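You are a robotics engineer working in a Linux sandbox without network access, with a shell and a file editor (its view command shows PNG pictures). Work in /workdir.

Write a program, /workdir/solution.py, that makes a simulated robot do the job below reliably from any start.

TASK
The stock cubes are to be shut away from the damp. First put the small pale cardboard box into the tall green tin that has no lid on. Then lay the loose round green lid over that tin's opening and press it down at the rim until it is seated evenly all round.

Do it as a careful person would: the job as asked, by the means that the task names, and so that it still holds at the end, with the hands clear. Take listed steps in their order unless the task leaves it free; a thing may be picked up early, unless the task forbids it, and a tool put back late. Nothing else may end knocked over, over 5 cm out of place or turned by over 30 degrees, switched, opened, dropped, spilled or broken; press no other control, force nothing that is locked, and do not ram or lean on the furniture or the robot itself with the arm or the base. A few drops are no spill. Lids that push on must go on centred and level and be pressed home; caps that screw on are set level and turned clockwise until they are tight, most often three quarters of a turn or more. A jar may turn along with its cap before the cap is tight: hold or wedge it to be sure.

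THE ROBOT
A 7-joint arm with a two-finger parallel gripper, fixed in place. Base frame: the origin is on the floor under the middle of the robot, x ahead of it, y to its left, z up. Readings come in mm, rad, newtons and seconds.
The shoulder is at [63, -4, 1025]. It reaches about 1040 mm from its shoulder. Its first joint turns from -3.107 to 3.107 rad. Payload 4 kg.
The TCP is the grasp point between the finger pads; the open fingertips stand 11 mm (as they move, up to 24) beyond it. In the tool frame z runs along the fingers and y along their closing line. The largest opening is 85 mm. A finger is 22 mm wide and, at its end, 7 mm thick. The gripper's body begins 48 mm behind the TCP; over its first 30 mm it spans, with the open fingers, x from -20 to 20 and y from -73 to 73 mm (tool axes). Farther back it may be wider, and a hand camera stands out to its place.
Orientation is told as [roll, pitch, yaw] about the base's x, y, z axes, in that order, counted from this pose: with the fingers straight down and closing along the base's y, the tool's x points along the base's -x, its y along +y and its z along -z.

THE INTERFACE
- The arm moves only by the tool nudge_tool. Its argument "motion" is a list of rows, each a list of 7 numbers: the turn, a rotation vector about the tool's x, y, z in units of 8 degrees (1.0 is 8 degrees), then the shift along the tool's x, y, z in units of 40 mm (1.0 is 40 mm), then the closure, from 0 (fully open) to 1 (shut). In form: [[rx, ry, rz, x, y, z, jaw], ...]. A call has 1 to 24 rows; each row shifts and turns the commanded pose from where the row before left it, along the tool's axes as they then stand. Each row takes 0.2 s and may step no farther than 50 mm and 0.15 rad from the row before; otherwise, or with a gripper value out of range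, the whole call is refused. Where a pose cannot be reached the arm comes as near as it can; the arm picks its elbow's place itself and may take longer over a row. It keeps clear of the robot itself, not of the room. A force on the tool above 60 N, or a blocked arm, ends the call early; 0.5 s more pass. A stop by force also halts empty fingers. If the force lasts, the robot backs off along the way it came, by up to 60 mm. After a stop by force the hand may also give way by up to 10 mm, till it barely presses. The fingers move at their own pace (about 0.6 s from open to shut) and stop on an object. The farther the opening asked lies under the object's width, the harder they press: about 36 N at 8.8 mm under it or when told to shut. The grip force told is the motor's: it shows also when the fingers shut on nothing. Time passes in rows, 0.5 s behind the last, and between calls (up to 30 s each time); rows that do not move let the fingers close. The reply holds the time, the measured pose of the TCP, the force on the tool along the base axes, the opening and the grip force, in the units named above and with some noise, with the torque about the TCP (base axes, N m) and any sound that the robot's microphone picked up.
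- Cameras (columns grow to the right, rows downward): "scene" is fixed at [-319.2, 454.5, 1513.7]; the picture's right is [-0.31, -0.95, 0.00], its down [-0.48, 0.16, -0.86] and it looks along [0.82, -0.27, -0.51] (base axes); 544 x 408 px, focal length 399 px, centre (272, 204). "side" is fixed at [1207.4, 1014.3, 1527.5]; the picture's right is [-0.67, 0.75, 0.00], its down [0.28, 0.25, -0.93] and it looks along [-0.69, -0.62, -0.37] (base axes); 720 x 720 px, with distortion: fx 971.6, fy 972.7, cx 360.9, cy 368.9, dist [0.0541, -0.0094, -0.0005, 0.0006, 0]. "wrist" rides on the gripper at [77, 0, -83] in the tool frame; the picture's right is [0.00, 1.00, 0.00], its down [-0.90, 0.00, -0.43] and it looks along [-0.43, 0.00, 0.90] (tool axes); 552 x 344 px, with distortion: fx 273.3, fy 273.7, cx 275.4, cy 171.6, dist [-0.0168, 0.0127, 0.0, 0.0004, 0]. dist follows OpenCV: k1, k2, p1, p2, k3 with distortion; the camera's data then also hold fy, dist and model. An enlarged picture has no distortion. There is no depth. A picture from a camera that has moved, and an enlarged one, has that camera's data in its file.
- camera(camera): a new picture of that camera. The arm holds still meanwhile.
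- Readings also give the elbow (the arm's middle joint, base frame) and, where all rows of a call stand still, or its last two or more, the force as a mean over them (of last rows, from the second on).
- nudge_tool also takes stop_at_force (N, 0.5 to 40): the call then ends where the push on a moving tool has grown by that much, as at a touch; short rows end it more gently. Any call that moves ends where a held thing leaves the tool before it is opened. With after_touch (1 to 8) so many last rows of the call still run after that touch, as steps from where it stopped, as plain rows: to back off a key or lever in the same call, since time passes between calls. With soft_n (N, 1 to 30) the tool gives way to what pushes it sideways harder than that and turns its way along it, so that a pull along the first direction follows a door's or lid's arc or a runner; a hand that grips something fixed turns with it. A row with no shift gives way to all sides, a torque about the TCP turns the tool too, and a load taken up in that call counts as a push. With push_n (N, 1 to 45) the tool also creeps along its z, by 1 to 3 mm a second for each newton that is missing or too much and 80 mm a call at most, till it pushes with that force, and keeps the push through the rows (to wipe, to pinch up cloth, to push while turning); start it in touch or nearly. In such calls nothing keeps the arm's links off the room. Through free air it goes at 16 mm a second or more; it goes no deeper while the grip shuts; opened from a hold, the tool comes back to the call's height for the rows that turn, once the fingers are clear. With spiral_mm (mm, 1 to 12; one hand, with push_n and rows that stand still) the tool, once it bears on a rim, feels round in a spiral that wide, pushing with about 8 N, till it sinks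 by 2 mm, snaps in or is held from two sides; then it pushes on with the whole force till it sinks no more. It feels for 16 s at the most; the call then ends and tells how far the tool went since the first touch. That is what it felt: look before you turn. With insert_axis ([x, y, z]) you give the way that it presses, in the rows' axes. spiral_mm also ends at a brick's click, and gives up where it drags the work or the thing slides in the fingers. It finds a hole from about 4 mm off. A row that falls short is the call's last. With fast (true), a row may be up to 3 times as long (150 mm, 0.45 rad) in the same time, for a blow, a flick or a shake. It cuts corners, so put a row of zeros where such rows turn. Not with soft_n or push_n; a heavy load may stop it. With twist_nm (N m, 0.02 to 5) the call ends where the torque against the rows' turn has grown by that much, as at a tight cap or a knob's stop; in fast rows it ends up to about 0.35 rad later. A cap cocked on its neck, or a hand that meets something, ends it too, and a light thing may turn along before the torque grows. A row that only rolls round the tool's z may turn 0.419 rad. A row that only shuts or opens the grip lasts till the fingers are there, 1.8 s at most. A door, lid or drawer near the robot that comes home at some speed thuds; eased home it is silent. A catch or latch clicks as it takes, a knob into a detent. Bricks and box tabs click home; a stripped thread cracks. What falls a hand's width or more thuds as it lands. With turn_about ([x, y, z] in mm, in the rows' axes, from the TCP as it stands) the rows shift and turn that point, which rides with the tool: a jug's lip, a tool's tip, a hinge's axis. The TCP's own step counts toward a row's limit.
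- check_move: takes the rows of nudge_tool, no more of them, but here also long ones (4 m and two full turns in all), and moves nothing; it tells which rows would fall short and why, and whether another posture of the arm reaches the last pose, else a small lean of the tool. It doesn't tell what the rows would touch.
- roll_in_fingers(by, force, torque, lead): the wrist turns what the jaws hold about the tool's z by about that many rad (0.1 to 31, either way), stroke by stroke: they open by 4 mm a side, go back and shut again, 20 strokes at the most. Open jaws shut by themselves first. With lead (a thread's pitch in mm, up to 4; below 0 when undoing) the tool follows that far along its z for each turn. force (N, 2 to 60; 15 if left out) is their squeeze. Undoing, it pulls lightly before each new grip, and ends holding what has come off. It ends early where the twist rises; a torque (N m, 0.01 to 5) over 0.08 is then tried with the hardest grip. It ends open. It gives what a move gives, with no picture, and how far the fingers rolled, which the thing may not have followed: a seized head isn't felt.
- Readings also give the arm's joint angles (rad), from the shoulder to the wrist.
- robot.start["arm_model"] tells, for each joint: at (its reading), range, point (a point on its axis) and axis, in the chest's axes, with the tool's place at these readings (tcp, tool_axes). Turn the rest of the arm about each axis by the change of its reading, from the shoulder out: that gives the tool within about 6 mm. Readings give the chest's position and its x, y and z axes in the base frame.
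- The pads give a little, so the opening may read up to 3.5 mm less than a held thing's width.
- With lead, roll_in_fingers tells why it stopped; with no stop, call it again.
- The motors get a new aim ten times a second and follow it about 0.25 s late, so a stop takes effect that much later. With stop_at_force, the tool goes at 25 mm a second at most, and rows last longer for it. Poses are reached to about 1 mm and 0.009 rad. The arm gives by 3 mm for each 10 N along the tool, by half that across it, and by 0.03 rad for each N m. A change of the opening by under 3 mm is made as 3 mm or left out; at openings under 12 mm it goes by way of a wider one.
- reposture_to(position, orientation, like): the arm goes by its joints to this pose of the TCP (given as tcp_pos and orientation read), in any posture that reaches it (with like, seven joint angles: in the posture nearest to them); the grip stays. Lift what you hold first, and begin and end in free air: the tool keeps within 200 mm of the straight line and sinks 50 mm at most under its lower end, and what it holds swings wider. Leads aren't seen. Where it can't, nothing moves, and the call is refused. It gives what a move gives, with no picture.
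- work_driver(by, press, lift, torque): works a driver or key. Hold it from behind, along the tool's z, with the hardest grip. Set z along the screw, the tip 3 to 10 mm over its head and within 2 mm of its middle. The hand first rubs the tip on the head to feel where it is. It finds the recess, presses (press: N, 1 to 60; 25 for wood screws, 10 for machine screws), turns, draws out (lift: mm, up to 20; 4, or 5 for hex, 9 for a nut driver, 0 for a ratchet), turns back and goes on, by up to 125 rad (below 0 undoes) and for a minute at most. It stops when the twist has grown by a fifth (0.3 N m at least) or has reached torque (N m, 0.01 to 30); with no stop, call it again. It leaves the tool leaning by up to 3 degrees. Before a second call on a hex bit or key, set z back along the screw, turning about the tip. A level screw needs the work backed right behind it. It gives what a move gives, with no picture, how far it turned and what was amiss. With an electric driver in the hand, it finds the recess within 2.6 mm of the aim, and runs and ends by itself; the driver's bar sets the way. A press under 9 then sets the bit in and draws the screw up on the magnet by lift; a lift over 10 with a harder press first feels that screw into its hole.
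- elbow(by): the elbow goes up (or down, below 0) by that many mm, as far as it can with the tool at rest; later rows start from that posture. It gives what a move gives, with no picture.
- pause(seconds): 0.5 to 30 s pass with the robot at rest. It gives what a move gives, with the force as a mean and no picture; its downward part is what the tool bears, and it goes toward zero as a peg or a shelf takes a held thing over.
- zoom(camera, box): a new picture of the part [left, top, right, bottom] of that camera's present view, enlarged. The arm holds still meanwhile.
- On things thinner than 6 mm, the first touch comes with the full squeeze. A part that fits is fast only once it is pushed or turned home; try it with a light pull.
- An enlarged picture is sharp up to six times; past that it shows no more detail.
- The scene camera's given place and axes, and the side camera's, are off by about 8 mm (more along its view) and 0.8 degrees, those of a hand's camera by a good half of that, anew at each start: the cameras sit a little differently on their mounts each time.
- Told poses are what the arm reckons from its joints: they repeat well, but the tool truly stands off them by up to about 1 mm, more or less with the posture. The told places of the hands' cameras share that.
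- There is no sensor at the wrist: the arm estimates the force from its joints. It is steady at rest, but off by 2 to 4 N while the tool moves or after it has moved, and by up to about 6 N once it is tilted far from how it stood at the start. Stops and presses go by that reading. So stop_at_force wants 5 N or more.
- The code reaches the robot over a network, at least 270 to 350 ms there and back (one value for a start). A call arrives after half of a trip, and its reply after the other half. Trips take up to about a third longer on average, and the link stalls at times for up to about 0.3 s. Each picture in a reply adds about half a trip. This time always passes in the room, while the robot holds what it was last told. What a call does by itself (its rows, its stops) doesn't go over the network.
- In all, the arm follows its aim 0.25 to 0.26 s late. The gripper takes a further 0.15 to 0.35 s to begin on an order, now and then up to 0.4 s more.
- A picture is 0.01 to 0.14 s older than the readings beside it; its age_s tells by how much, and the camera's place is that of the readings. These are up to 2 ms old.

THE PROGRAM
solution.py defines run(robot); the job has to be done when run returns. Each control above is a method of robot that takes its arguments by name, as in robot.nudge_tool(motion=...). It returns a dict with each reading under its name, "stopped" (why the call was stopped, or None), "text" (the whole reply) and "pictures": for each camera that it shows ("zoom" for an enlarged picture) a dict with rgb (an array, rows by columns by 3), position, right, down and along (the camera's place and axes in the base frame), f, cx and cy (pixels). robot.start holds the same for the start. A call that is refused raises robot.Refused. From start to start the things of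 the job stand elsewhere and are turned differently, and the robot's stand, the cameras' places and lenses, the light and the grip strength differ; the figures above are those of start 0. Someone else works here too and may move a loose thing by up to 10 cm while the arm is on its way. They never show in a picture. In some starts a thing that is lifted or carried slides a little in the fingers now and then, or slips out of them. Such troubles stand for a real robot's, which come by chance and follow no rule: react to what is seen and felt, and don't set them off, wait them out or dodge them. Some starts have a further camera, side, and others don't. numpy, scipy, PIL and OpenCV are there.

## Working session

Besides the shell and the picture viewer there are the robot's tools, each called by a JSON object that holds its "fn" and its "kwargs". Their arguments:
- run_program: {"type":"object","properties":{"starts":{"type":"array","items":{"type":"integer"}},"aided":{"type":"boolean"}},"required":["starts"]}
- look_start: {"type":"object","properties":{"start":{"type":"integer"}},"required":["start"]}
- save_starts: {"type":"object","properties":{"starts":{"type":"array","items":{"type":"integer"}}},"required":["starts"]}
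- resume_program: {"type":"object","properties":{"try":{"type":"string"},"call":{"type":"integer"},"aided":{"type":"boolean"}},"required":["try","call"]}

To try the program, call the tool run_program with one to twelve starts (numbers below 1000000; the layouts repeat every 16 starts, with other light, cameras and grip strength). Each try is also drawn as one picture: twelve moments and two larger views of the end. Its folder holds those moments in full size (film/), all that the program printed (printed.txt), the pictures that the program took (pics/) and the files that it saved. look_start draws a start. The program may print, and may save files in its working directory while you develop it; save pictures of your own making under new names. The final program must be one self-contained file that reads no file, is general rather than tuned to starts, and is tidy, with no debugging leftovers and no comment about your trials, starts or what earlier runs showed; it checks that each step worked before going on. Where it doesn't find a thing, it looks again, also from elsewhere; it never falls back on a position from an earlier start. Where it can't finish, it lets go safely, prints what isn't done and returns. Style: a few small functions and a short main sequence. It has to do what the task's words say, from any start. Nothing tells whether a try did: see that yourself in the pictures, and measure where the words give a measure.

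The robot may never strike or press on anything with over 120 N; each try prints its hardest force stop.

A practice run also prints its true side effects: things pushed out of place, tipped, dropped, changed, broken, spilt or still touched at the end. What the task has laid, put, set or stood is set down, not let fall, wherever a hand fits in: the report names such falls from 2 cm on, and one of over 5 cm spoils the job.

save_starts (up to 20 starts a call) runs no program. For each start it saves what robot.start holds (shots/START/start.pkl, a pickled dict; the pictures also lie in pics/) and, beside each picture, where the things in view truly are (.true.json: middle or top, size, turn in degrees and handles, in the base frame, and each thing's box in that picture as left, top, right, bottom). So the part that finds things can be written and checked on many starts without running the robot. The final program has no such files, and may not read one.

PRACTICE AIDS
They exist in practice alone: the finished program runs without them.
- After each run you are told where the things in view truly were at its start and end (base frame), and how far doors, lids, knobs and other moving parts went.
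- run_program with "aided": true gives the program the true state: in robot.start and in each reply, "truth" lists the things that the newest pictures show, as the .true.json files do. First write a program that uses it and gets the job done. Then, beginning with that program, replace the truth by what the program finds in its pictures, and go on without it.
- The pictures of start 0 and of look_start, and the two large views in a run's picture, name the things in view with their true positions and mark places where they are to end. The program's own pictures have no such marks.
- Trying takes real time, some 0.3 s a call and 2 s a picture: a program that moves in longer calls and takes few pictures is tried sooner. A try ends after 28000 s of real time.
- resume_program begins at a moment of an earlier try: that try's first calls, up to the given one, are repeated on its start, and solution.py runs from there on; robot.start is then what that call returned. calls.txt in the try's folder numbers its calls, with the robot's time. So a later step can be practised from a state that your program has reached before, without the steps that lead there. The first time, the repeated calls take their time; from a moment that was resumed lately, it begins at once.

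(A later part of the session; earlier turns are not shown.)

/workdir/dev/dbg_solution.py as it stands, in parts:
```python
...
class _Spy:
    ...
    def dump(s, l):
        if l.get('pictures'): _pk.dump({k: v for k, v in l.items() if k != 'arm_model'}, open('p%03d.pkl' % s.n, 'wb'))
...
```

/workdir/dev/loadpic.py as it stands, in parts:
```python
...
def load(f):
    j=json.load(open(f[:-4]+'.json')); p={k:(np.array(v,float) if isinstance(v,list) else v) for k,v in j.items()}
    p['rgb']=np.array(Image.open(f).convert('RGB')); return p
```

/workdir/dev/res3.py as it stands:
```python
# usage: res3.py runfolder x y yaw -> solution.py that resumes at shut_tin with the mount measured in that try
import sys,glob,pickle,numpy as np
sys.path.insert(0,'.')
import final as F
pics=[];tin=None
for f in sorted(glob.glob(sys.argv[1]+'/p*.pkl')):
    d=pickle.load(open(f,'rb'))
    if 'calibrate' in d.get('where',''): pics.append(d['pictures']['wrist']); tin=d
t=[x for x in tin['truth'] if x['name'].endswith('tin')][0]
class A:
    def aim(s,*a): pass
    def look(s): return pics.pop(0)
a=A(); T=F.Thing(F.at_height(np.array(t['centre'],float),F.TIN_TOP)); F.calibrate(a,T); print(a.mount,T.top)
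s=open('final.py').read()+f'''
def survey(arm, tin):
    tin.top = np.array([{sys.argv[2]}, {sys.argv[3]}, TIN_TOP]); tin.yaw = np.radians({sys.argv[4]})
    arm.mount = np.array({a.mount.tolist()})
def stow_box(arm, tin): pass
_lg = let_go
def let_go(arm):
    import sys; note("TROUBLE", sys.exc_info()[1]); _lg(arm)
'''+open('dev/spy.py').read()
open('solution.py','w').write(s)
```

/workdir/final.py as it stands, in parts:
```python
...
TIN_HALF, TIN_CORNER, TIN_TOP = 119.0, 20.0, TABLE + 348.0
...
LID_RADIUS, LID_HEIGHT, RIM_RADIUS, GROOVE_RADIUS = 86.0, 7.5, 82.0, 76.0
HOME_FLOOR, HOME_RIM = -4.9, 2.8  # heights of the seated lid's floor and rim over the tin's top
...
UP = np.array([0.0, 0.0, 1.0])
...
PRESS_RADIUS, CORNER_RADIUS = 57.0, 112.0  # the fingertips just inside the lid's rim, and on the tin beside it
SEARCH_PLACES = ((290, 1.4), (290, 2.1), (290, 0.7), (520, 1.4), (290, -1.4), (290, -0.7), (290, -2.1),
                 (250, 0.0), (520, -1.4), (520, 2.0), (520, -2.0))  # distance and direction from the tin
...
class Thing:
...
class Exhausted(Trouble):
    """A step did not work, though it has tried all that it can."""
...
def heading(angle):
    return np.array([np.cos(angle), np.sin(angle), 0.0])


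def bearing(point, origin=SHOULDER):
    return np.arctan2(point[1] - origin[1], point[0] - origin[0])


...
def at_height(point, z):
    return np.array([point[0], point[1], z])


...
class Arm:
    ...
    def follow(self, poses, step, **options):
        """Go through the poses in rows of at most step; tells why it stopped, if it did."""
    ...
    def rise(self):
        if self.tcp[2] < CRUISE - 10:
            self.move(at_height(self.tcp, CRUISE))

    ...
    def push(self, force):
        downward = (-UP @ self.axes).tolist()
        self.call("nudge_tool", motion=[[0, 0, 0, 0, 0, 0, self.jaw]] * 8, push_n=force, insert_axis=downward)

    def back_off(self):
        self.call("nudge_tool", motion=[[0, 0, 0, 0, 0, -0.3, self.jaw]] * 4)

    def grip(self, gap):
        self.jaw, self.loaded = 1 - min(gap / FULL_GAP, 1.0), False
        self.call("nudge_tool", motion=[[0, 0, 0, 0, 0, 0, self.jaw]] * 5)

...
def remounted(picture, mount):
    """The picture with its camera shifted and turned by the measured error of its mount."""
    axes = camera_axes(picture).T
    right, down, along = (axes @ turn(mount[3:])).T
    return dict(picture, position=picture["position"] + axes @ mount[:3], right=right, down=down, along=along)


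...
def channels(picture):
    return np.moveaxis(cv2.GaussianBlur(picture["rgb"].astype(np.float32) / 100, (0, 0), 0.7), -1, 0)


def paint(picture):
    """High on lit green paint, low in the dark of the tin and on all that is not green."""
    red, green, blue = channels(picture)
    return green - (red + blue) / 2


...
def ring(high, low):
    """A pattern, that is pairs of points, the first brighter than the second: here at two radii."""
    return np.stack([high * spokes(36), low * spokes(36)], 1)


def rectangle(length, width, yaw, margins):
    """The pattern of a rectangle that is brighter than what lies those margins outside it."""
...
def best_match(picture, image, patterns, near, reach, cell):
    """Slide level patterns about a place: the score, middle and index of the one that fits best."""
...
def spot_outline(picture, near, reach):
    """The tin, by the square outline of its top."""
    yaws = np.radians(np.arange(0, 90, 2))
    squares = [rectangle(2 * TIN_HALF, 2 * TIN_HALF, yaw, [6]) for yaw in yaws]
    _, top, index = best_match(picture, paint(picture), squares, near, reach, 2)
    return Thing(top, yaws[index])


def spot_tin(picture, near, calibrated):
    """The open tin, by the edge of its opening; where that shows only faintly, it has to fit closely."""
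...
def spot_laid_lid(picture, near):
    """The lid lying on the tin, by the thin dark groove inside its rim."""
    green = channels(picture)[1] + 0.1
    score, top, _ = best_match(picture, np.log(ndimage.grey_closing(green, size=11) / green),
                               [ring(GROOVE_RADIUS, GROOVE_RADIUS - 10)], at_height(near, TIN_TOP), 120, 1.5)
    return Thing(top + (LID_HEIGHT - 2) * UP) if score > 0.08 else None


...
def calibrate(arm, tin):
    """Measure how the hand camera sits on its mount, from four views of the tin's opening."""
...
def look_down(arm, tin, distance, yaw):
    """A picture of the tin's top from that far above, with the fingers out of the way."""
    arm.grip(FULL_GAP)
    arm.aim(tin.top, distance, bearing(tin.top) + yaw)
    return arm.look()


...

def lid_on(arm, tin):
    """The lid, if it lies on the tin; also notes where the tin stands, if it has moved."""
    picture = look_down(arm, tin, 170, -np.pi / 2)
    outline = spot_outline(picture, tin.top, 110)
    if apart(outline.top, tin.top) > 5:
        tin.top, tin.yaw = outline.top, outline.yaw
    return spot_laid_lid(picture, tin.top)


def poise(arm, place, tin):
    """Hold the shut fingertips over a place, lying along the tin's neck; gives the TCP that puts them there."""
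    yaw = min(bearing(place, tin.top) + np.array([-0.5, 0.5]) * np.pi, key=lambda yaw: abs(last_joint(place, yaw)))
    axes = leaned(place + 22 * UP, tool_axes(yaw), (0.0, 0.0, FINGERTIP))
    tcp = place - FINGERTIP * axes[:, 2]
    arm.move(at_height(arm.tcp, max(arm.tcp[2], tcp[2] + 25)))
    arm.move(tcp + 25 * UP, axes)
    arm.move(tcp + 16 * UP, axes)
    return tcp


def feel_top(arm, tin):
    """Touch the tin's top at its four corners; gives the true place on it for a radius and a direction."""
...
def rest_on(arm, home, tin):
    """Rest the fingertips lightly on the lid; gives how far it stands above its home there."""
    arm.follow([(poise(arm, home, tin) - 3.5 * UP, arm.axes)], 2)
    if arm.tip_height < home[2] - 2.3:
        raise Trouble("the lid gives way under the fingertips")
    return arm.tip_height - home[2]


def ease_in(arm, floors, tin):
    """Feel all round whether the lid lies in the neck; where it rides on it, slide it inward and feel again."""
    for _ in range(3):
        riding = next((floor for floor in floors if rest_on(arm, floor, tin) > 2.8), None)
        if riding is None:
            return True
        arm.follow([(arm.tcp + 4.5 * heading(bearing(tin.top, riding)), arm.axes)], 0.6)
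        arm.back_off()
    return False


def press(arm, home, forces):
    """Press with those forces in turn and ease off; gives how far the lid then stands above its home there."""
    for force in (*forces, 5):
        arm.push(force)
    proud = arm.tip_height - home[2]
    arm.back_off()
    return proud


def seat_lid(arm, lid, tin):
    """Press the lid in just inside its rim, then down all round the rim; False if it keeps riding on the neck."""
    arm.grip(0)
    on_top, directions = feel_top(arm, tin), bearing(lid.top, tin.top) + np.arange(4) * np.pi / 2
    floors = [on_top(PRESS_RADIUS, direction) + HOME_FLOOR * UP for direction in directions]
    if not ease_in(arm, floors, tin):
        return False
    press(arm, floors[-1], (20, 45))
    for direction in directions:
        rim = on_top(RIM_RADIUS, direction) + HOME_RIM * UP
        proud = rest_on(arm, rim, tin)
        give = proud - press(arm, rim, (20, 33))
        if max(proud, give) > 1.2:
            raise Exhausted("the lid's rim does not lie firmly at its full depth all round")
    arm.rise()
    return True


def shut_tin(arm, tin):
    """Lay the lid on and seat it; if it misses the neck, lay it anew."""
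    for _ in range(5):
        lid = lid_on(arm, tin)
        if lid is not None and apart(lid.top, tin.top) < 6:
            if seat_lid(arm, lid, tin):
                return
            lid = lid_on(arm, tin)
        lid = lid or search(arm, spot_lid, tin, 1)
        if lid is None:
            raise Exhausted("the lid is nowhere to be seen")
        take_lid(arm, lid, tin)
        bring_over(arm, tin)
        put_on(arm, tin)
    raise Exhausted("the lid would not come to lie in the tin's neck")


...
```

```bash
cd /workdir && sed -n 350,540p final.py; cat dev/seatstats.py; cat dev/spy.py
```

```text
        for share, margin in product(np.linspace(-0.35, 0.35, min(5, int(span / 12))), margins):
            edge = half * outward + share * span * along
            pairs.append([edge - margins[0] * outward, edge + margin * outward])
    return np.array(pairs)


def level_grid(middle, cells, cell):
    steps = np.arange(-cells, cells + 1) * cell
    return middle + np.stack(np.meshgrid(steps, steps, [0.0], indexing="ij"), -1)[:, :, 0]


def best_match(picture, image, patterns, near, reach, cell):
    """Slide level patterns about a place: the score, middle and index of the one that fits best."""
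    size, rim = int(reach / cell), int(np.abs(patterns).max() / cell) + 1
    grid = level_grid(near, size + rim, cell)
    windows = np.lib.stride_tricks.sliding_window_view(sample(picture, image, grid), (2 * size + 1,) * 2)
    matches = []
    for index, pattern in enumerate(patterns):
        i, j, _ = (rim + np.rint(pattern / cell).astype(int)).T
        falls = np.nan_to_num(windows[i[0], j[0]] - windows[i[1], j[1]])
        scores = falls.mean(0) - falls.std(0) / 2
        i, j = np.unravel_index(scores.argmax(), scores.shape)
        matches.append((float(scores[i, j]), grid[rim + i, rim + j], index))
    return max(matches, key=lambda match: match[0])


def circle_edges(picture, image, centre, low, high, normal=UP):
    """Sight lines, in the camera's axes, to the first clear rise of the image from one radius to the other."""
    directions, radii = spokes(120, normal), np.linspace(low, high, int(5 * abs(high - low)))
    profiles = sample(picture, image, centre + directions[:, None] * radii[:, None])
    rises = np.nan_to_num(ndimage.gaussian_filter1d(profiles, 2, order=1))
    peaks = (rises == ndimage.maximum_filter1d(rises, 7)) & (rises > 0.25 * np.percentile(rises.max(1), 85))
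    points = (centre + directions * radii[peaks.argmax(1), None])[peaks.any(1)]
    return (points - picture["position"]) @ camera_axes(picture).T


def distances(picture, sights, centre, normal=UP):
    """How far from the centre the sight lines cross its plane."""
    rays = sights @ camera_axes(picture)
    offset = picture["position"] - centre
    return np.linalg.norm(offset - rays * (offset @ normal / (rays @ normal))[:, None], axis=1)


def robust_fit(misses, guess, pull=0.0):
    """The values that best explain the misses, outliers aside, pulled toward zero by those weights; and what stays."""
    def terms(x):
        miss = misses(x)
        return np.r_[np.sign(miss) * np.sqrt(np.log1p((2 * miss) ** 2)), x * pull]

    x = optimize.least_squares(terms, guess, x_scale="jac").x
    return x, np.abs(misses(x))


def hole_edges(picture, top):
    return circle_edges(picture, paint(picture), top - NECK_DEPTH * UP, HOLE_RADIUS - 10, HOLE_RADIUS + 10)


def hole_misses(picture, sights, xy):
    """The dark of the opening is bounded by the neck's upper or lower edge, whichever hides more."""
    upper, lower = (distances(picture, sights, at_height(xy, z)) for z in (TIN_TOP, TIN_TOP - NECK_DEPTH))
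    return np.maximum(upper, lower) - HOLE_RADIUS


def guess_tin(picture, near, reach):
    """The score and the middle of what looks most like the tin's dark opening."""
    return best_match(picture, -paint(picture), [ring(HOLE_RADIUS - 12, HOLE_RADIUS + 12)], near, reach, 5)[:2]


def spot_outline(picture, near, reach):
    """The tin, by the square outline of its top."""
    yaws = np.radians(np.arange(0, 90, 2))
    squares = [rectangle(2 * TIN_HALF, 2 * TIN_HALF, yaw, [6]) for yaw in yaws]
    _, top, index = best_match(picture, paint(picture), squares, near, reach, 2)
    return Thing(top, yaws[index])


def spot_tin(picture, near, calibrated):
    """The open tin, by the edge of its opening; where that shows only faintly, it has to fit closely."""
    for reach in (30, 0, 300):
        score, top = guess_tin(picture, near, reach)
        sights, clear = hole_edges(picture, top), score > 0.13
        any_size = clear and not calibrated  # a camera that sits off along its view shows it too large or small
        x, misses = robust_fit(lambda x: hole_misses(picture, sights, x) - any_size * x[2], at_height(top, 0.0), UP)
        if np.sum(misses < (5 if clear else 2)) >= max(45, 0.6 * len(misses)):
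            top = at_height(x, TIN_TOP)
            return Thing(top, spot_outline(picture, top, 4).yaw)
    return None


def spot_box(picture, near):
    """The box standing or lying at the height of that place; right there, a weaker match will do."""
    def match(size, yaws, near, reach, cell, margins):
        patterns = [rectangle(*size[:2], yaw, margins) for yaw in yaws]
        score, top, index = best_match(picture, paleness(picture), patterns, near, reach, cell)
        return score, Thing(top, yaws[index], size)

    level = TIN_TOP if near[2] >= TIN_TOP else TABLE
    reach, yaws = (picture["position"][2] - level) / 2.2, np.radians(np.arange(0, 180, 12))
    matches = [match(size, yaws, at_height(near, level + size[2]), reach, 4, [7, 20]) for size in BOX_SIZES]
    score, box = max(matches, key=lambda found: found[0])
    if score < (0.25 if apart(box.top, near) < 15 else 0.36):
        return None
    return match(box.size, box.yaw + np.radians(np.arange(-12, 13, 2)), box.top, 12, 1, [3, 6])[1]


def shows_box(picture, tin):
    """Whether a patch of other colour shows on the tin's plain floor."""
    floor = sample(picture, greenness(picture), level_grid(at_height(tin.top, TABLE + 40), 30, 2))
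    patches = ndimage.gaussian_filter(floor, 1.5) - ndimage.median_filter(floor, 25)
    return np.percentile(np.abs(patches), 99) > 0.035


def spot_lid(picture, near):
    """The lid lying on the table."""
    image = greenness(picture)
    score, top, _ = best_match(picture, image, [ring(LID_RADIUS - 5, LID_RADIUS + 5)],
                               at_height(near, TABLE + LID_HEIGHT), 300, 3)
    if score < 0.08:
        return None
    sights = circle_edges(picture, image, top, LID_RADIUS + 7, LID_RADIUS - 7)
    xy, _ = robust_fit(lambda xy: distances(picture, sights, at_height(xy, top[2])) - LID_RADIUS, top[:2])
    return Thing(at_height(xy, top[2]))


def spot_laid_lid(picture, near):
    """The lid lying on the tin, by the thin dark groove inside its rim."""
    green = channels(picture)[1] + 0.1
    score, top, _ = best_match(picture, np.log(ndimage.grey_closing(green, size=11) / green),
                               [ring(GROOVE_RADIUS, GROOVE_RADIUS - 10)], at_height(near, TIN_TOP), 120, 1.5)
    return Thing(top + (LID_HEIGHT - 2) * UP) if score > 0.08 else None


def held_pose(x):
    """The middle and axes of a lid that has swung, rolled, drooped and slid (along y, z) by x in the pinch."""
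    axes = Rotation.from_euler("zyx", x[..., :3]).as_matrix()
    return [0.0, -5.0, PINCH_DEPTH] + x[..., 2:] * [0, 1, 1] + LID_RADIUS * axes[..., 1], axes


def spot_held_lid(picture, tcp, axes):
    """The middle and the downward axis, in the tool frame, of the lid pinched by its rim."""
    def misses(x):
        middle, lid = held_pose(x)
        return 2 * (distances(picture, sights, middle, lid[:, 2]) - LID_RADIUS + 1)

    right, down, along = camera_axes(picture) @ axes
    picture = dict(picture, position=(picture["position"] - tcp) @ axes, right=right, down=down, along=along)
    image = paint(picture)
    guesses = np.array(list(product(np.arange(-0.24, 0.25, 0.03), np.arange(-0.12, 0.13, 0.04),
                                    np.arange(-0.1, 0.75, 0.03), [0], [0])))
    middles, lids = held_pose(guesses)
    circles = spokes(48) @ lids.transpose(0, 2, 1)
    rim, *outside = (sample(picture, image, middles[:, None] + (LID_RADIUS + step) * circles) for step in (-4, 2, 5, 8))
    x = guesses[np.clip(np.nan_to_num(rim - np.fmax.reduce(outside)), -0.3, 0.3).sum(1).argmax()]
    for span in (7, 4):
        middle, lid = held_pose(x)
        sights = circle_edges(picture, image, middle, LID_RADIUS + span, LID_RADIUS - span, lid[:, 2])
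        x, left = robust_fit(misses, x, [0, 140, 0, 1.4, 1.4])
    if np.sum(left < 1) < 10:
        raise Trouble("the lid does not show clearly in the hand")
    middle, lid = held_pose(x)
    return middle, lid[:, 2]


# ---------------------------------------------------------------- finding

def tin_places(arm, near):
    yield near
    yield guess_tin(arm.look("scene"), near, 400)[1]
    for swing in (0.0, 0.5, -0.5, 1.0, -1.0, 1.5, -1.5):
        yield at_height(SHOULDER + 480 * heading(bearing(near) + swing), TIN_TOP)


def locate(arm, tin, yaw):
    """Measure the open tin anew from right above. Looks where it last stood, then all round."""
    tucked = 0.3 * arm.to_load(bearing(tin.top) + yaw)  # keeps a held lid well over the tin, but hides more
    for place in tin_places(arm, tin.top):
        with suppress(OutOfReach):
            for _ in range(3):
                arm.aim(place - tucked, 160, bearing(place) + yaw)
                seen, tucked = spot_tin(arm.look(), place, calibrated=arm.mount.any()), 0.0
                if seen is None:
                    break
                if apart(seen.top, place) < 25:
                    tin.top, tin.yaw = seen.top, seen.yaw
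                    return
                place = seen.top
    raise Exhausted("the open tin is nowhere to be seen")


def calibrate(arm, tin):
    """Measure how the hand camera sits on its mount, from four views of the tin's opening."""
import sys,glob,re,numpy as np
sys.path.insert(0,'/workdir')
import final as F
from scipy.spatial.transform import Rotation
np.set_printoptions(suppress=True,precision=1,linewidth=200,floatmode='fixed',sign=' ')
def tip(l):
    m=re.search(r"\} (\[[^]]*\]) (\[[^]]*\]) F (\[[^]]*\])",l); tcp=np.array(eval(m.group(1))); ax=Rotation.from_euler('xyz',eval(m.group(2))).as_matrix()@F.FINGERS_DOWN
    p=tcp+F.FINGERTIP*ax[:,2]; p[2]=tcp[2]+F.FINGERTIP*ax[2,2]-np.abs(ax[2,:2])@F.TIP_HALF_SIZE; return p
rows=[]
for n in sys.argv[1:]:
  for d in sorted(glob.glob(f'runs/{n}_start*')):
    try: L=open(d+'/log.txt').read().split('\n')
    except OSError: continue
    C=[];S=[];out=[]
    for l in L:
        w=l.split()
        if len(w)<4: continue
        if w[2].endswith('feel_top/push'):
            if len(C)==4: out.append((C,S)); C=[];S=[]
            C.append(tip(l))
        elif w[2].endswith('/rest_on'): S.append(('r',tip(l)))
        elif w[2].endswith('press/push') and "'push_n': 5," in l: S.append(('p',tip(l)))
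    if len(C)==4: out.append((C,S))
    for C,S in out:
        C=np.array(C); mid=C.mean(0); k=np.linalg.lstsq(np.c_[C[:,:2]-mid[:2],np.ones(4)],C[:,2],rcond=None)[0]
        v=[(t,p[2]-np.r_[p[:2]-mid[:2],1]@k-(F.HOME_RIM if F.apart(p,mid)>70 else F.HOME_FLOOR),F.apart(p,mid)) for t,p in S]
        print(d[5:].ljust(14),' '.join(f"{'|' if t=='r' else '>'}{'' if r>70 else 'f' if r>30 else 'm'}{x:4.1f}" for t,x,r in v))


import pickle as _pk
np.set_printoptions(suppress=True, precision=2, linewidth=200)
def _things(l):
    return [(t['name'].split()[-1], t.get('centre'), t.get('yaw'), t.get('tilt')) for t in l.get('truth', []) if t['name'].split()[-1] in ('box', 'tin', 'lid')]
class _Spy:
    def __init__(s, r): s.r = r; s.start = r.start; s.Refused = r.Refused; s.n = 0; s.log = open('log.txt', 'w'); s.dump(r.start); s.last = r.start
    def dump(s, l):
        if l.get('pictures'): _pk.dump({k: v for k, v in l.items() if k != 'arm_model'}, open('p%03d.pkl' % s.n, 'wb'))
    def __getattr__(s, n):
        def f(**k):
            l = getattr(s.r, n)(**k); s.n += 1
            import sys
            fr = sys._getframe(1); names = []
            while fr and fr.f_code.co_name != '_run': names.append(fr.f_code.co_name); fr = fr.f_back
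            extra = [x[:110] for x in l['text'].split('\n') if x.startswith(('heard', 'out of'))]
            where = '/'.join(x for x in names[:0:-1][1:] if x not in ('follow', 'call'))
            if 'tcp_pos' in l:
                s.last = l
                print(s.n, l.get('time'), where, n[:5], {a: (b if a != 'motion' else len(b)) for a, b in k.items()}, l.get('tcp_pos'), l.get('orientation'), 'F', l.get('force'), 'gap', l.get('finger_gap'), l.get('grip_force'), 'J', np.round(l.get('joint angles'), 1).tolist(), (l['stopped'] or '')[:70], extra or '', file=s.log, flush=True)
            else:
                print(s.n, where, n, k, extra or '', _things(l) or '', file=s.log, flush=True)
            s.dump({**{q: s.last.get(q) for q in ('tcp_pos', 'orientation', 'finger_gap')}, **l, 'where': where})
            return l
        return f
_main = run
def _run(robot):
    global _log
    spy = _Spy(robot); _log = spy.log
    return _main(spy)
def note(*a): print('   #', *[round(float(x), 2) if isinstance(x, float) else x for x in a], file=_log, flush=True)
run = _run
def OFFSET(): return np.zeros(3)
```

```bash
cd /workdir && for r in 114 115 116; do echo == $r; grep -n "heard" runs/${r}_start5160/log.txt | sed -E 's/\{.*\} //' | cut -c1-220; done; echo; for d in runs/114_start*; do echo $d; grep "heard" $d/log.txt | sed -E 's/\{.*\} //; s/F \[.*J \[[^]]*\]//' | cut -c1-200; done
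```

```text
== 114
33:33 65.9 persist/stow_box/put_in/release/grip nudge [508.1, 331.9, 997.4] [0.007, 0.0, 2.639] F [0.6, 0.3, -2.4] gap 36.0 0.0 J [0.8, 0.6, 0.3, 1.1, -0.2, 1.4, -1.0]  ['heard: thud']
== 115
55:55 240.6 persist/shut_tin/seat_lid/ease_in/<genexpr>/rest_on/poise/move nudge [511.0, 382.7, 1105.3] [0.002, -0.005, 3.137] F [-0.6, -0.4, -3.3] gap 0.0 32.5 J [0.7, 0.8, 0.0, 0.5, -0.0, 1.9, -0.7]  ['heard: snap']
== 116
32:32 344.6 persist/shut_tin/seat_lid/ease_in/<genexpr>/rest_on/poise/move nudge [492.6, 380.7, 1104.8] [0.003, 0.0, -2.817] F [-0.3, -0.8, -2.6] gap 0.0 32.1 J [0.7, 0.7, -0.0, 0.7, 0.0, 1.8, -0.4]  ['heard: snap']
70:69 429.5 persist/shut_tin/take_lid nudge [469.5, 403.7, 1153.6] [-0.006, 0.004, -2.632] F [-1.0, -0.4, -3.7] gap 6.7 39.9 J [0.8, 0.8, -0.1, 0.4, 0.1, 2.0, -0.3]  ['heard: pop']
136:135 558.2 persist/shut_tin/seat_lid/press/back_off nudge [508.5, 277.0, 1130.1] [-0.002, 0.004, 3.14] F [0.7, -0.1, -2.7] gap 0.0 32.1 J [0.6, 0.5, 0.0, 0.9, -0.0, 1.7, -0.6]  ['heard: snap']

runs/114_start3128
27 48.6 persist/stow_box/put_in/locate/aim/travel/move nudge [644.0, 217.1, 1182.5] [-0.037, 0.281, -2.449]  stopped in row 4: the held thing left the tool; the commanded pose is  ['heard: thud']
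46 93.9 persist/stow_box/put_in/release/grip nudge [507.2, 328.3, 998.4] [0.0, 0.002, 2.639]   ['heard: thud']
111 228.0 persist/shut_tin/seat_lid/seat_lid/press/back_off nudge [564.4, 328.9, 1132.6] [0.005, 0.006, -1.569]   ['heard: snap']
runs/114_start4139
31 67.4 persist/stow_box/put_in/release/grip nudge [592.3, 292.6, 997.1] [-0.098, 0.049, 2.496]   ['heard: thud']
112 246.5 persist/shut_tin/seat_lid/seat_lid/press/back_off nudge [640.3, 284.4, 1131.0] [0.216, 0.084, -1.564]   ['heard: snap']
runs/114_start4146
33 62.6 persist/stow_box/put_in/release/grip nudge [453.1, 380.9, 997.3] [0.002, -0.004, 2.772]   ['heard: thud']
98 207.9 persist/shut_tin/seat_lid/seat_lid/press/back_off nudge [493.5, 421.5, 1131.5] [-0.024, 0.0, 2.356]   ['heard: snap']
runs/114_start4149
33 62.2 persist/stow_box/put_in/release/grip nudge [468.6, 282.0, 996.3] [-0.004, 0.0, 2.609]   ['heard: thud']
101 208.4 persist/shut_tin/seat_lid/seat_lid/press/back_off nudge [519.1, 307.4, 1131.0] [0.004, 0.0, -1.11]   ['heard: snap']
runs/114_start4153
119 263.1 persist/shut_tin/seat_lid/seat_lid/press/back_off nudge [525.4, 368.3, 1135.0] [-0.002, -0.003, -2.356]   ['heard: snap']
runs/114_start4157
34 79.6 persist/stow_box/put_in/release/grip nudge [507.6, 243.6, 996.1] [0.003, -0.002, 2.503]   ['heard: thud']
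288 648.2 persist/shut_tin/seat_lid/seat_lid/press/push nudge [514.2, 295.7, 1086.8] [-0.019, 0.017, -3.136]  stopped in row 4: the force on the tool passed its limit at 60 N (the  ['heard: snap']
runs/114_start5158
32 63.9 persist/stow_box/put_in/release/grip nudge [426.7, 327.7, 996.7] [0.003, -0.002, 2.729]   ['heard: thud']
110 235.9 persist/shut_tin/seat_lid/seat_lid/press/back_off nudge [483.8, 329.3, 1132.6] [0.0, 0.002, -1.574]   ['heard: snap']
runs/114_start5159
31 65.2 persist/stow_box/put_in/release/grip nudge [364.7, 370.5, 997.8] [-0.002, 0.002, 2.889]   ['heard: thud']
98 213.0 persist/shut_tin/seat_lid/seat_lid/press/back_off nudge [423.0, 370.0, 1131.3] [-0.005, 0.002, -1.567]   ['heard: snap']
runs/114_start5160
33 65.9 persist/stow_box/put_in/release/grip nudge [508.1, 331.9, 997.4] [0.007, 0.0, 2.639]   ['heard: thud']
runs/114_start5161
24 50.5 persist/stow_box/take_box/rise/move nudge [800.5, 115.9, 1169.3] [-0.342, 0.423, 2.578]  stopped in row 16: the held thing left the tool; the commanded pose is ['heard: thud']
36 76.3 persist/stow_box/take_box/rise/move nudge [871.3, 111.7, 1017.7] [-0.127, 0.494, 3.005]  stopped in row 12: the held thing left the tool; the commanded pose is ['heard: thud']
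70 153.3 persist/stow_box/put_in/release/grip nudge [564.8, 329.5, 998.2] [-0.091, 0.045, 2.576]   ['heard: thud']
135 290.4 persist/shut_tin/seat_lid/seat_lid/press/back_off nudge [613.3, 322.1, 1131.7] [0.185, 0.087, -1.569]   ['heard: snap']
runs/114_start5162
32 65.4 persist/stow_box/put_in/release/grip nudge [430.9, 278.0, 997.3] [-0.002, -0.005, 2.639]   ['heard: thud']
94 202.7 persist/shut_tin/seat_lid/seat_lid/press/back_off nudge [488.9, 277.3, 1132.7] [-0.001, -0.003, -1.573]   ['heard: snap']
runs/114_start5163
30 62.7 persist/stow_box/put_in/release/grip nudge [592.8, 291.2, 996.5] [-0.098, 0.038, 2.501]   ['heard: thud']
96 202.7 persist/shut_tin/seat_lid/seat_lid/press/back_off nudge [639.9, 283.4, 1131.3] [0.208, 0.084, -1.564]   ['heard: snap']
```

```bash
cd /workdir && grep -v "poise/move" runs/115_start5160/log.txt | sed -E "s/'insert_axis': \[[^]]*\]//; s/J \[[^]]*\]//; s/persist\/shut_tin\///" | cut -c1-200 | head -45; python3 dev/seatstats.py 114; ls runs/115_start5160 | head -30
```

```text
1 128.6 lid_on/look_down/grip nudge {'motion': 5} [441.0, 284.9, 1122.5] [0.133, 0.009, -0.932] F [0.7, -0.6, -1.2] gap 85.3 0.2   
2 129.8 lid_on/look_down/aim/travel/rise/move nudge {'motion': 2} [441.0, 284.5, 1167.5] [0.133, 0.009, -0.932] F [-0.9, -0.3, -3.6] gap 85.3 0.1   
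3 131.3 lid_on/look_down/aim/travel/move nudge {'motion': 3} [490.2, 308.0, 1235.8] [0.155, 0.002, -0.932] F [-0.7, 0.4, -2.2] gap 85.3 0.0   
4 lid_on/look_down/look camera {'camera': 'wrist'}  [('box', [468.0, 353.0, 760.0], 145.0, 0), ('tin', [507.0, 330.0, 894.0], -22.0, 0), ('lid', [509.0, 330.0, 1070.0], -129.0, 1)]
5 134.7 seat_lid/grip nudge {'motion': 5} [489.9, 308.2, 1236.4] [0.155, 0.0, -0.932] F [-0.8, 1.2, -1.7] gap 0.0 32.4   
9 145.1 seat_lid/feel_top/touch nudge {'motion': 19, 'stop_at_force': 6} [467.0, 429.2, 1091.4] [-0.004, 0.002, -2.74] F [-1.1, 0.4, -3.5] gap 0.0 32.4  stopped in row 17: the force on the tool change
10 147.5 seat_lid/feel_top/push nudge {'motion': 8, 'push_n': 6, } [466.9, 429.1, 1091.4] [-0.007, 0.007, -2.74] F [-0.7, 0.6, 6.0] gap 0.0 30.2   
15 158.1 seat_lid/feel_top/touch nudge {'motion': 19, 'stop_at_force': 6} [407.3, 282.6, 1091.6] [-0.002, 0.004, -1.166] F [-0.1, 0.0, -1.5] gap 0.0 31.9  stopped in row 15: the force on the tool chan
16 160.5 seat_lid/feel_top/push nudge {'motion': 8, 'push_n': 6, } [407.2, 282.6, 1091.5] [0.004, 0.004, -1.168] F [-0.7, -0.8, 6.2] gap 0.0 29.7   
21 171.5 seat_lid/feel_top/touch nudge {'motion': 19, 'stop_at_force': 6} [554.9, 222.7, 1091.5] [0.005, -0.002, -2.74] F [-0.4, -1.7, -1.6] gap 0.0 32.5  stopped in row 15: the force on the tool chan
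22 173.9 seat_lid/feel_top/push nudge {'motion': 8, 'push_n': 6, } [554.8, 222.7, 1091.4] [0.005, 0.004, -2.74] F [-0.4, -1.7, 7.1] gap 0.0 29.8   
27 184.7 seat_lid/feel_top/touch nudge {'motion': 20, 'stop_at_force': 6} [610.2, 366.8, 1092.3] [0.202, 0.037, -1.166] F [-0.6, 0.0, -1.7] gap 0.0 32.3  stopped in row 15: the force on the tool chang
28 187.1 seat_lid/feel_top/push nudge {'motion': 8, 'push_n': 6, } [610.3, 366.8, 1092.1] [0.204, 0.044, -1.166] F [-1.7, 0.2, 5.6] gap 0.0 32.2   
33 197.6 seat_lid/ease_in/<genexpr>/rest_on nudge {'motion': 10} [511.3, 383.1, 1088.1] [-0.007, 0.005, 3.141] F [-0.6, -0.7, 7.4] gap 0.0 30.0   
38 207.3 seat_lid/ease_in/<genexpr>/rest_on nudge {'motion': 10} [454.2, 326.6, 1087.8] [0.003, 0.005, -1.572] F [2.3, -0.7, 7.9] gap 0.0 29.8   
43 217.1 seat_lid/ease_in/<genexpr>/rest_on nudge {'motion': 10} [511.1, 270.1, 1089.1] [-0.002, 0.002, 3.138] F [-1.4, 1.3, 0.9] gap 0.0 30.1   
48 226.9 seat_lid/ease_in/<genexpr>/rest_on nudge {'motion': 10} [568.0, 325.4, 1091.2] [0.017, 0.01, -1.573] F [0.9, 1.2, 8.1] gap 0.0 30.0   
49 229.4 seat_lid/ease_in nudge {'motion': 8} [564.1, 325.5, 1088.1] [0.012, 0.009, -1.572] F [-0.3, 0.6, 4.3] gap 0.0 29.9   
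50 231.0 seat_lid/ease_in/back_off nudge {'motion': 4} [563.4, 325.9, 1130.5] [0.007, 0.007, -1.573] F [-1.2, -1.2, -2.2] gap 0.0 32.1   
54 239.6 seat_lid/ease_in/<genexpr>/rest_on nudge {'motion': 10} [510.7, 382.5, 1088.4] [-0.004, 0.0, 3.138] F [-0.1, -0.9, 4.8] gap 0.0 29.8   
59 249.3 seat_lid/ease_in/<genexpr>/rest_on nudge {'motion': 10} [453.8, 326.4, 1088.3] [0.002, 0.0, -1.576] F [-1.4, -1.1, 6.8] gap 0.0 30.2   
64 259.1 seat_lid/ease_in/<genexpr>/rest_on nudge {'motion': 10} [510.7, 268.4, 1088.5] [-0.004, 0.007, 3.14] F [0.0, 2.4, 6.4] gap 0.0 30.1   
69 268.7 seat_lid/ease_in/<genexpr>/rest_on nudge {'motion': 10} [567.8, 325.7, 1088.5] [0.017, 0.005, -1.574] F [-0.1, -0.3, 6.3] gap 0.0 30.1   
70 271.2 seat_lid/press/push nudge {'motion': 8, 'push_n': 20, } [567.5, 325.5, 1088.3] [0.03, 0.01, -1.574] F [-0.2, -0.6, 19.4] gap 0.0 30.2   
71 273.6 seat_lid/press/push nudge {'motion': 8, 'push_n': 45, } [567.0, 325.6, 1088.0] [0.051, 0.017, -1.575] F [-0.8, -1.3, 45.4] gap 0.0 29.5   
72 276.0 seat_lid/press/push nudge {'motion': 8, 'push_n': 5, } [568.2, 326.1, 1088.4] [0.016, 0.004, -1.574] F [-1.7, -2.5, 5.6] gap 0.0 29.7   
73 277.6 seat_lid/press/back_off nudge {'motion': 4} [568.5, 325.9, 1131.3] [0.013, 0.003, -1.574] F [-1.4, 0.7, -2.5] gap 0.0 32.2   
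77 286.3 seat_lid/rest_on nudge {'motion': 10} [510.7, 407.7, 1096.0] [-0.031, 0.033, 3.14] F [0.8, 0.7, 5.4] gap 0.0 29.9   
78 288.7 seat_lid/press/push nudge {'motion': 8, 'push_n': 20, } [510.5, 407.4, 1095.8] [-0.042, 0.04, 3.14] F [1.4, 0.6, 20.2] gap 0.0 29.4   
79 291.1 seat_lid/press/push nudge {'motion': 8, 'push_n': 33, } [510.3, 407.2, 1095.7] [-0.051, 0.047, 3.14] F [0.9, 0.1, 33.2] gap 0.0 30.0   
80 293.6 seat_lid/press/push nudge {'motion': 8, 'push_n': 5, } [510.7, 407.6, 1096.0] [-0.033, 0.031, 3.14] F [0.7, -0.3, 5.0] gap 0.0 29.5   
81 295.2 seat_lid/press/back_off nudge {'motion': 4} [509.4, 406.7, 1139.4] [-0.026, 0.028, 3.14] F [-0.2, -1.0, -2.4] gap 0.0 32.6   
   # TROUBLE the lid's rim does not lie firmly at its full depth all round
82 297.4 persist/let_go/let_go/release/grip nudge {'motion': 5} [509.4, 406.5, 1139.6] [-0.026, 0.028, 3.14] F [0.1, -1.1, -2.1] gap 11.9 0.0   
83 298.6 persist/let_go/let_go/rise/move nudge {'motion': 1} [509.6, 406.0, 1167.8] [-0.107, 0.115, 3.134] F [-0.4, -1.2, -2.6] gap 11.9 0.1   
84 301.2 lid_on/look_down/grip nudge {'motion': 5} [509.8, 406.1, 1167.5] [-0.107, 0.115, 3.134] F [-0.4, -1.3, -2.4] gap 84.7 0.0   
85 306.0 lid_on/look_down/aim/travel/move nudge {'motion': 20} [493.4, 303.6, 1235.9] [0.164, 0.005, -0.946] F [-1.7, 0.9, -3.0] gap 84.7 0.1   
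86 lid_on/look_down/look camera {'camera': 'wrist'}  [('box', [468.0, 353.0, 760.0], 145.0, 0), ('tin', [507.0, 330.0, 894.0], -22.0, 0), ('lid', [507.0, 330.0, 1068.0], -128.0, 0)]
87 309.6 seat_lid/grip nudge {'motion': 5} [493.5, 303.8, 1235.4] [0.162, 0.004, -0.948] F [-1.9, 0.8, -2.6] gap 0.0 32.1   
91 319.9 seat_lid/feel_top/touch nudge {'motion': 19, 'stop_at_force': 6} [467.1, 429.1, 1091.3] [0.0, -0.002, -2.735] F [-1.5, -0.2, -1.5] gap 0.0 30.2  stopped in row 16: the force on the tool chang
92 322.4 seat_lid/feel_top/push nudge {'motion': 8, 'push_n': 6, } [467.1, 429.1, 1091.3] [-0.003, 0.003, -2.735] F [-1.0, 0.2, 5.8] gap 0.0 30.2   
97 333.2 seat_lid/feel_top/touch nudge {'motion': 19, 'stop_at_force': 6} [407.7, 282.6, 1091.6] [0.0, 0.002, -1.177] F [-0.4, -0.1, -1.7] gap 0.0 30.0  stopped in row 16: the force on the tool change
98 335.6 seat_lid/feel_top/push nudge {'motion': 8, 'push_n': 6, } [407.7, 282.7, 1091.5] [0.005, 0.002, -1.176] F [-0.7, -0.9, 6.4] gap 0.0 29.9   
103 346.4 seat_lid/feel_top/touch nudge {'motion': 19, 'stop_at_force': 6} [554.4, 222.8, 1091.5] [0.002, 0.0, -2.744] F [-0.2, -0.8, 0.1] gap 0.0 30.2  stopped in row 16: the force on the tool change
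104 348.8 seat_lid/feel_top/push nudge {'motion': 8, 'push_n': 6, } [554.4, 222.8, 1091.4] [0.002, 0.004, -2.744] F [0.0, -0.6, 5.8] gap 0.0 29.6   
114_start3128  |f 1.9 >f 0.3 |-0.2 >-0.1 |-0.2 >-0.1 |-0.2 >-0.3 | 0.3 > 0.3
114_start4139  |f 1.2 >f-0.9 | 0.1 > 0.2 | 0.5 > 0.4 |-0.4 >-1.1 |-0.3 >-0.2
114_start4146  |f 0.9 >f 0.2 |-0.1 >-0.0 |-0.1 > 0.0 |-0.3 >-0.2 |-0.0 >-0.0
114_start4149  |f 4.0 |f 1.4 >f-0.2 |-0.2 >-0.2 |-0.3 >-0.4 |-0.1 >-0.1 |-0.1 >-0.1
114_start4153  |f 4.6 |f 1.8 >f 0.5 |-0.0 > 0.0 | 0.0 >-0.3 | 0.3 > 0.3 | 0.0 > 0.0
114_start4157  |f 4.8 |f 5.2
114_start4157  |f 4.3 |f 4.5
114_start4157  |f 1.8 >f-0.2 | 0.1 > 0.1 |-0.1 > 0.1 |-0.0 >-0.0 | 0.1 > 0.2
114_start5158  |f 1.2 >f-0.0 | 0.1 > 0.1 |-0.1 >-0.1 |-0.1 >-0.1 | 0.2 > 0.2
114_start5159  |f 0.7 >f-0.0 |-0.0 >-0.0 | 0.0 > 0.0 |-0.2 >-0.3 |-0.0 >-0.0
114_start5160  |f 1.5 >f 1.4 | 0.1 >-2.6 | 0.3 >-0.1 | 4.1 >-1.0 | 1.2 > 0.3
114_start5161  |f 1.0 >f-1.1 |-0.0 >-0.0 | 0.4 > 0.3 |-0.6 >-1.1 |-0.5 >-0.5
114_start5162  |f 1.7 >f 0.0 |-0.4 >-0.3 |-0.1 >-0.1 |-0.1 >-0.1 |-0.0 >-0.0
114_start5163  |f 0.8 >f-1.3 |-0.4 > 0.0 | 0.0 > 0.2 |-1.4 >-1.5 |-0.4 >-0.4
calls.txt
film
film.png
log.txt
p004.pkl
p086.pkl
p148.pkl
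pics
printed.txt
solution.py
```

```bash
cd /workdir && cp final.py final_v4_fourplace.py && cat > dev/lidon_cache.py <<'E'
# cache: for each lid_on picture of aided runs: remounted picture, last located tin, truth
import sys,glob,pickle,numpy as np
sys.path.insert(0,'/workdir')
import final as F
from multiprocessing import Pool
def one(d):
    ps=[pickle.load(open(f,'rb')) for f in sorted(glob.glob(d+'/p*.pkl'))]
    cal=[p for p in ps if 'calibrate' in p.get('where','')][-4:]
    if len(cal)<4 or 'truth' not in cal[-1]: return []
    t=[x for x in cal[-1]['truth'] if x['name'].endswith('tin')]
    if not t: return []
    pics=[p['pictures']['wrist'] for p in cal]
    class A:
        def aim(s,*a): pass
        def look(s): return pics.pop(0)
    a=A(); T=F.Thing(F.at_height(np.array(t[0]['centre'],float),F.TIN_TOP))
    try: F.calibrate(a,T)
    except F.Trouble: return []
    out=[]; top=T.top
    for i,p in enumerate(ps):
        w=p.get('where','')
        if 'wrist' not in p['pictures'] or 'truth' not in p: continue
        tr={x['name'].split()[-1]:x for x in p['truth']}
        pic=F.remounted(p['pictures']['wrist'],a.mount)
        if 'locate' in w and 'survey' not in w and 'tin' in tr:
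            s=F.spot_tin(pic,F.at_height(np.array(tr['tin']['centre'],float),F.TIN_TOP),True)
            if s is not None: top=s.top; ttop=tr['tin']
        if 'lid_on' in w and 'tin' in tr:
            out.append(dict(d=d,i=i,pic=pic,top=top,tin=tr['tin'],lid=tr.get('lid')))
    return out
if __name__=='__main__':
    ds=[d for n in sys.argv[1:] for d in sorted(glob.glob(f'runs/{n}_start*'))]
    with Pool(8) as P: r=sum(P.map(one,ds),[])
    pickle.dump(r,open('dev/lidon.pkl','wb')); print(len(r))
E
nproc; ls -d runs/1[01]* | sed 's/_start.*//' | uniq -c; time python3 dev/lidon_cache.py 10[0-9] 11[0-4]
```

```text
2
      4 runs/100
      1 runs/101
      1 runs/102
      1 runs/103
      8 runs/104
      8 runs/105
      8 runs/106
      1 runs/107
     12 runs/108
     12 runs/109
     12 runs/110
      1 runs/111
      1 runs/112
      1 runs/113
     12 runs/114
      1 runs/115
      1 runs/116
517
real	0m17.781s
user	0m24.579s
sys	0m5.144s
```

```bash
cd /workdir && cat > dev/lidon_eval.py <<'E'
import sys,pickle,numpy as np
sys.path.insert(0,'/workdir')
import final as F
np.set_printoptions(suppress=True,precision=1,linewidth=200,floatmode='fixed',sign=' ')
R=pickle.load(open('dev/lidon.pkl','rb'))
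import collections
print(collections.Counter(r['d'].split('/')[1].split('_')[0] for r in R))
rows=[]
for r in R:
    pic=r['pic']; t=np.array(r['tin']['centre'][:2],float)
    o=F.spot_outline(pic,r['top'],110)
    res=[]
    for m in ([2],[3],[2,4]):
        yaws=o.yaw+np.radians(np.arange(-2,2.1,1))
        _,top,_=F.best_match(pic,F.paint(pic),[F.rectangle(2*F.TIN_HALF,2*F.TIN_HALF,y,m) for y in yaws],o.top,10,1)
        res.append(top[:2]-t)
    l=F.spot_laid_lid(pic,r['top'])
    le=l.top[:2]-r['lid']['centre'][:2] if l is not None and r['lid'] and r['lid']['centre'][2]>1000 else [np.nan]*2
    rows.append(np.r_[r['top'][:2]-t,o.top[:2]-t,np.ravel(res),le,r['tin']['tilt'] if r['tin'].get('tilt') else 0])
rows=np.array(rows); np.save('dev/lidon_rows.npy',rows)
for k,n in enumerate(['located','outline','m2','m3','m24','lid']):
    e=np.linalg.norm(rows[:,2*k:2*k+2],axis=1); e=e[np.isfinite(e)]
    print(n,len(e),np.percentile(e,[50,90,97,99,100]))
E
time python3 dev/lidon_eval.py
```

```text
Counter({'104': 156, '105': 93, '100': 79, '106': 77, '109': 45, '110': 34, '114': 33})
located 517 [   1.5    4.3    8.2   11.8  244.3]
outline 517 [   3.3    5.2    6.4    6.8  128.1]
m2 517 [   1.6    2.7    3.3    3.6  128.7]
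m3 517 [   1.6    2.6    3.3    3.7  126.7]
m24 517 [   1.5    2.6    3.0    3.3  125.9]
lid 386 [ 1.5  2.7  3.8  4.2  7.2]
real	1m54.402s
user	1m43.156s
sys	0m5.620s
```

```bash
cd /workdir && python3 - <<'E'
import numpy as np,pickle
np.set_printoptions(suppress=True,precision=1,linewidth=200,floatmode='fixed',sign=' ')
r=np.load('dev/lidon_rows.npy'); R=pickle.load(open('dev/lidon.pkl','rb'))
ok=np.isfinite(r[:,10])
loc,out,m2,m3,m24,lid=[r[ok,2*k:2*k+2] for k in range(6)]
n=lambda v:np.linalg.norm(v,axis=1)
P=[50,75,90,97,99,100]
print('rel located',np.percentile(n(lid-loc),P))
for nm,v in(('m2',m2),('m3',m3),('m24',m24)): print('rel',nm,np.percentile(n(lid-v),P))
for th in (2,2.5,3,4,5):
    ch=np.where((n(m24-loc)>th)[:,None],m24,loc); print(th,np.percentile(n(lid-ch),P),np.percentile(n(ch),P))
ch=np.where((n(out-loc)>5)[:,None],out,loc); print('old',np.percentile(n(lid-ch),P),np.percentile(n(ch),P), (n(out-loc)>5).mean())
for i in np.where(n(r[:,8:10])>5)[0]: print(R[i]['d'],R[i]['i'],r[i],R[i]['tin']['centre'],R[i]['top'])
off=np.array([np.array(x['lid']['centre'][:2],float)-x['tin']['centre'][:2] for x,o in zip(R,ok) if o]); print(np.percentile(n(off),P))
E
```

```text
rel located [  1.0   1.6   4.3   8.0  10.7  56.5]
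rel m2 [ 1.0  1.6  2.2  2.9  4.1  6.1]
rel m3 [ 1.0  1.6  2.2  2.8  4.3  6.7]
rel m24 [ 1.0  1.6  2.2  2.7  4.1  6.1]
2 [ 1.0  1.5  2.2  3.0  4.4  6.1] [ 1.4  2.1  2.6  3.0  3.1  3.4]
2.5 [ 1.0  1.5  2.1  3.0  4.4  6.1] [ 1.3  2.1  2.6  3.0  3.1  3.4]
3 [ 1.0  1.5  2.2  3.0  4.4  6.1] [ 1.3  2.1  2.6  3.0  3.3  4.7]
4 [ 1.0  1.5  2.2  3.1  4.4  6.1] [ 1.3  2.1  2.6  3.0  3.3  4.7]
5 [ 1.0  1.5  2.7  4.2  5.7  8.6] [ 1.4  2.2  2.8  3.5  6.2  7.7]
old [ 1.0  1.8  3.8  5.7  6.3  8.6] [ 1.6  2.5  3.3  6.0  6.9  9.4] 0.11139896373056994
runs/100_start2113 31 [ 181.8  163.2  107.8   69.2  105.8   73.2  104.8   71.2  103.8   71.2    nan    nan   38.0] [277.0, 143.0, 844.0] [  458.8   306.2  1068.0]
[   1.0    3.0    5.4   12.0   35.8  104.3]
```

```bash
cd /workdir && python3 - <<'E'
s=open('final.py').read()
old=s[s.index('def spot_outline'):s.index('def spot_tin')]
new='''def spot_outline(picture, near, reach):
    """The tin, by the square outline of its top."""
    def match(yaws, near, reach, cell, margins):
        squares = [rectangle(2 * TIN_HALF, 2 * TIN_HALF, yaw, margins) for yaw in yaws]
        _, top, index = best_match(picture, paint(picture), squares, near, reach, cell)
        return Thing(top, yaws[index])

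    tin = match(np.radians(np.arange(0, 90, 2)), near, reach, 2, [6])
    return match(tin.yaw + np.radians(np.arange(-2, 3)), tin.top, 10, 1, [2, 4])


'''
s=s.replace(old,new)
old=s[s.index('def lid_on'):s.index('def poise')]
new='''def lid_on(arm, tin):
    """The lid, if it lies on the tin; also notes where the tin now stands."""
    picture = look_down(arm, tin, 170, -np.pi / 2)
    outline = spot_outline(picture, tin.top, 110)
    tin.top, tin.yaw = outline.top, outline.yaw
    return spot_laid_lid(picture, tin.top)


'''
s=s.replace(old,new)
open('final.py','w').write(s)
E
cat > dev/lidon_eval2.py <<'E'
import sys,pickle,numpy as np
sys.path.insert(0,'/workdir')
import final as F
from multiprocessing import Pool
np.set_printoptions(suppress=True,precision=1,linewidth=200,floatmode='fixed',sign=' ')
R=pickle.load(open('dev/lidon.pkl','rb'))
rows=np.load('dev/lidon_rows.npy')
def one(k):
    r=R[k]; pic=r['pic']; t=np.array(r['tin']['centre'][:2],float)
    if not np.isfinite(rows[k,10]): return None
    o=F.at_height(t+rows[k,8:10],F.TIN_TOP); l0=F.at_height(np.array(r['lid']['centre'][:2])+rows[k,10:12],F.TIN_TOP)
    green=F.channels(pic)[1]+0.1; im=np.log(F.ndimage.grey_closing(green,size=11)/green)
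    _,l1,_=F.best_match(pic,im,[F.ring(F.GROOVE_RADIUS,F.GROOVE_RADIUS-10)],l0,3,0.5)
    _,l2,_=F.best_match(pic,im,[F.ring(g,g-10) for g in (75,75.5,76,76.5,77,77.5,78)],l0,3,0.5)
    true=np.array(r['lid']['centre'][:2])-t
    return np.r_[true,(l0-o)[:2],(l1-o)[:2],(l2-o)[:2],_ ,r['lid']['centre'][2]-r['tin']['centre'][2]]
with Pool(2) as P: v=np.array([x for x in P.map(one,range(len(R))) if x is not None])
n=lambda v:np.linalg.norm(v,axis=1)
near=n(v[:,:2])<6
for k in (1,2,3): print(k,np.percentile(n(v[near,2*k:2*k+2]-v[near,:2]),[50,75,90,97,99,100]),(v[near,2*k:2*k+2]-v[near,:2]).mean(0))
print(np.bincount(v[near,8].astype(int)))
rid=near&(n(v[:,:2])>=1.9)
for k in (1,2,3):
    a=np.degrees(np.abs(np.angle((v[rid,2*k]+1j*v[rid,2*k+1])/(v[rid,0]+1j*v[rid,1])))); print(k,rid.sum(),np.percentile(a,[50,75,90,97,100]))
E
time python3 dev/lidon_eval2.py
```

```text
1 [ 1.0  1.5  2.0  2.2  2.5  2.7] [-0.1 -0.0]
2 [ 0.7  1.1  1.6  2.2  2.5  2.7] [-0.2  0.0]
3 [ 1.0  1.5  2.1  2.6  2.9  3.6] [-0.5  0.2]
[  91  199   52   10    1]
1 99 [   9.3   18.4   37.4   63.4  116.6]
2 99 [  7.7  15.3  26.8  45.0  45.0]
3 99 [  7.1  15.9  24.1  46.1  63.4]
real	0m13.160s
user	0m18.618s
sys	0m3.897s
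```

```bash
cd /workdir && python3 - <<'E'
s=open('final.py').read()
old=s[s.index('def spot_laid_lid'):s.index('def held_pose')]
new='''def spot_laid_lid(picture, near):
    """The lid lying on the tin, by the thin dark groove inside its rim."""
    green = channels(picture)[1] + 0.1
    match = partial(best_match, picture, np.log(ndimage.grey_closing(green, size=11) / green),
                    [ring(GROOVE_RADIUS, GROOVE_RADIUS - 10)])
    score, top, _ = match(at_height(near, TIN_TOP), 120, 1.5)
    return Thing(match(top, 3, 0.5)[1] + (LID_HEIGHT - 2) * UP) if score > 0.08 else None


'''
s=s.replace(old,new)
old=s[s.index('def ease_in'):s.index('def shut_tin')]
new='''def press(arm, home, forces):
    """Press with those forces in turn and ease off; gives how far the lid then stands above its home there."""
    for force in (*forces, 5):
        arm.push(force)
    proud = arm.tip_height - home[2]
    arm.back_off()
    return proud


def press_in(arm, floors, tin):
    """Press the lid where it stands highest, sliding it inward if it rides on the neck, till it is down all round."""
    floor = floors[0]
    for _ in range(4):
        if rest_on(arm, floor, tin) > RIDING:
            arm.follow([(arm.tcp + 4.5 * heading(bearing(tin.top, floor)), arm.axes)], 0.6)
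        press(arm, floor, () if arm.tip_height - floor[2] > RIDING else (20, 45))
        proud = [rest_on(arm, place, tin) for place in floors]
        if max(proud) < SEATED:
            return True
        floor = floors[np.argmax(proud)]
    return False


def seat_lid(arm, lid, tin):
    """Press the lid in just inside its rim, then down all round the rim; False if it will not go in."""
    arm.grip(0)
    on_top, directions = feel_top(arm, tin), bearing(lid.top, tin.top) + np.arange(4) * np.pi / 2
    if not press_in(arm, [on_top(PRESS_RADIUS, direction) + HOME_FLOOR * UP for direction in directions], tin):
        return False
    for direction in directions:
        rim = on_top(RIM_RADIUS, direction) + HOME_RIM * UP
        proud = rest_on(arm, rim, tin)
        give = proud - press(arm, rim, (20, 33))
        if max(proud, give) > SEATED:
            raise Exhausted("the lid's rim does not lie firmly at its full depth all round")
    arm.rise()
    return True


'''
s=s.replace(old,new)
s=s.replace('''SEARCH_PLACES =''','''SEATED, RIDING = 1.2, 2.8  # a lid is seated up to this height over its home; from that one on it rides on the neck
SEARCH_PLACES =''',1)
s=s.replace('''    """Lay the lid on and seat it; if it misses the neck, lay it anew."""''','''    """Lay the lid on and seat it; if it misses the neck or will not go in, lay it anew."""''')
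open('final.py','w').write(s)
E
awk 'length>120' final.py; python3 dev/res3.py runs/114_start5160 507 330 -22
```

```text
[ 1.23879575 -0.76049524 -1.26127209  0.00464588  0.00373557  0.00145969] [ 508.24637918  330.72489691 1068.        ]
```

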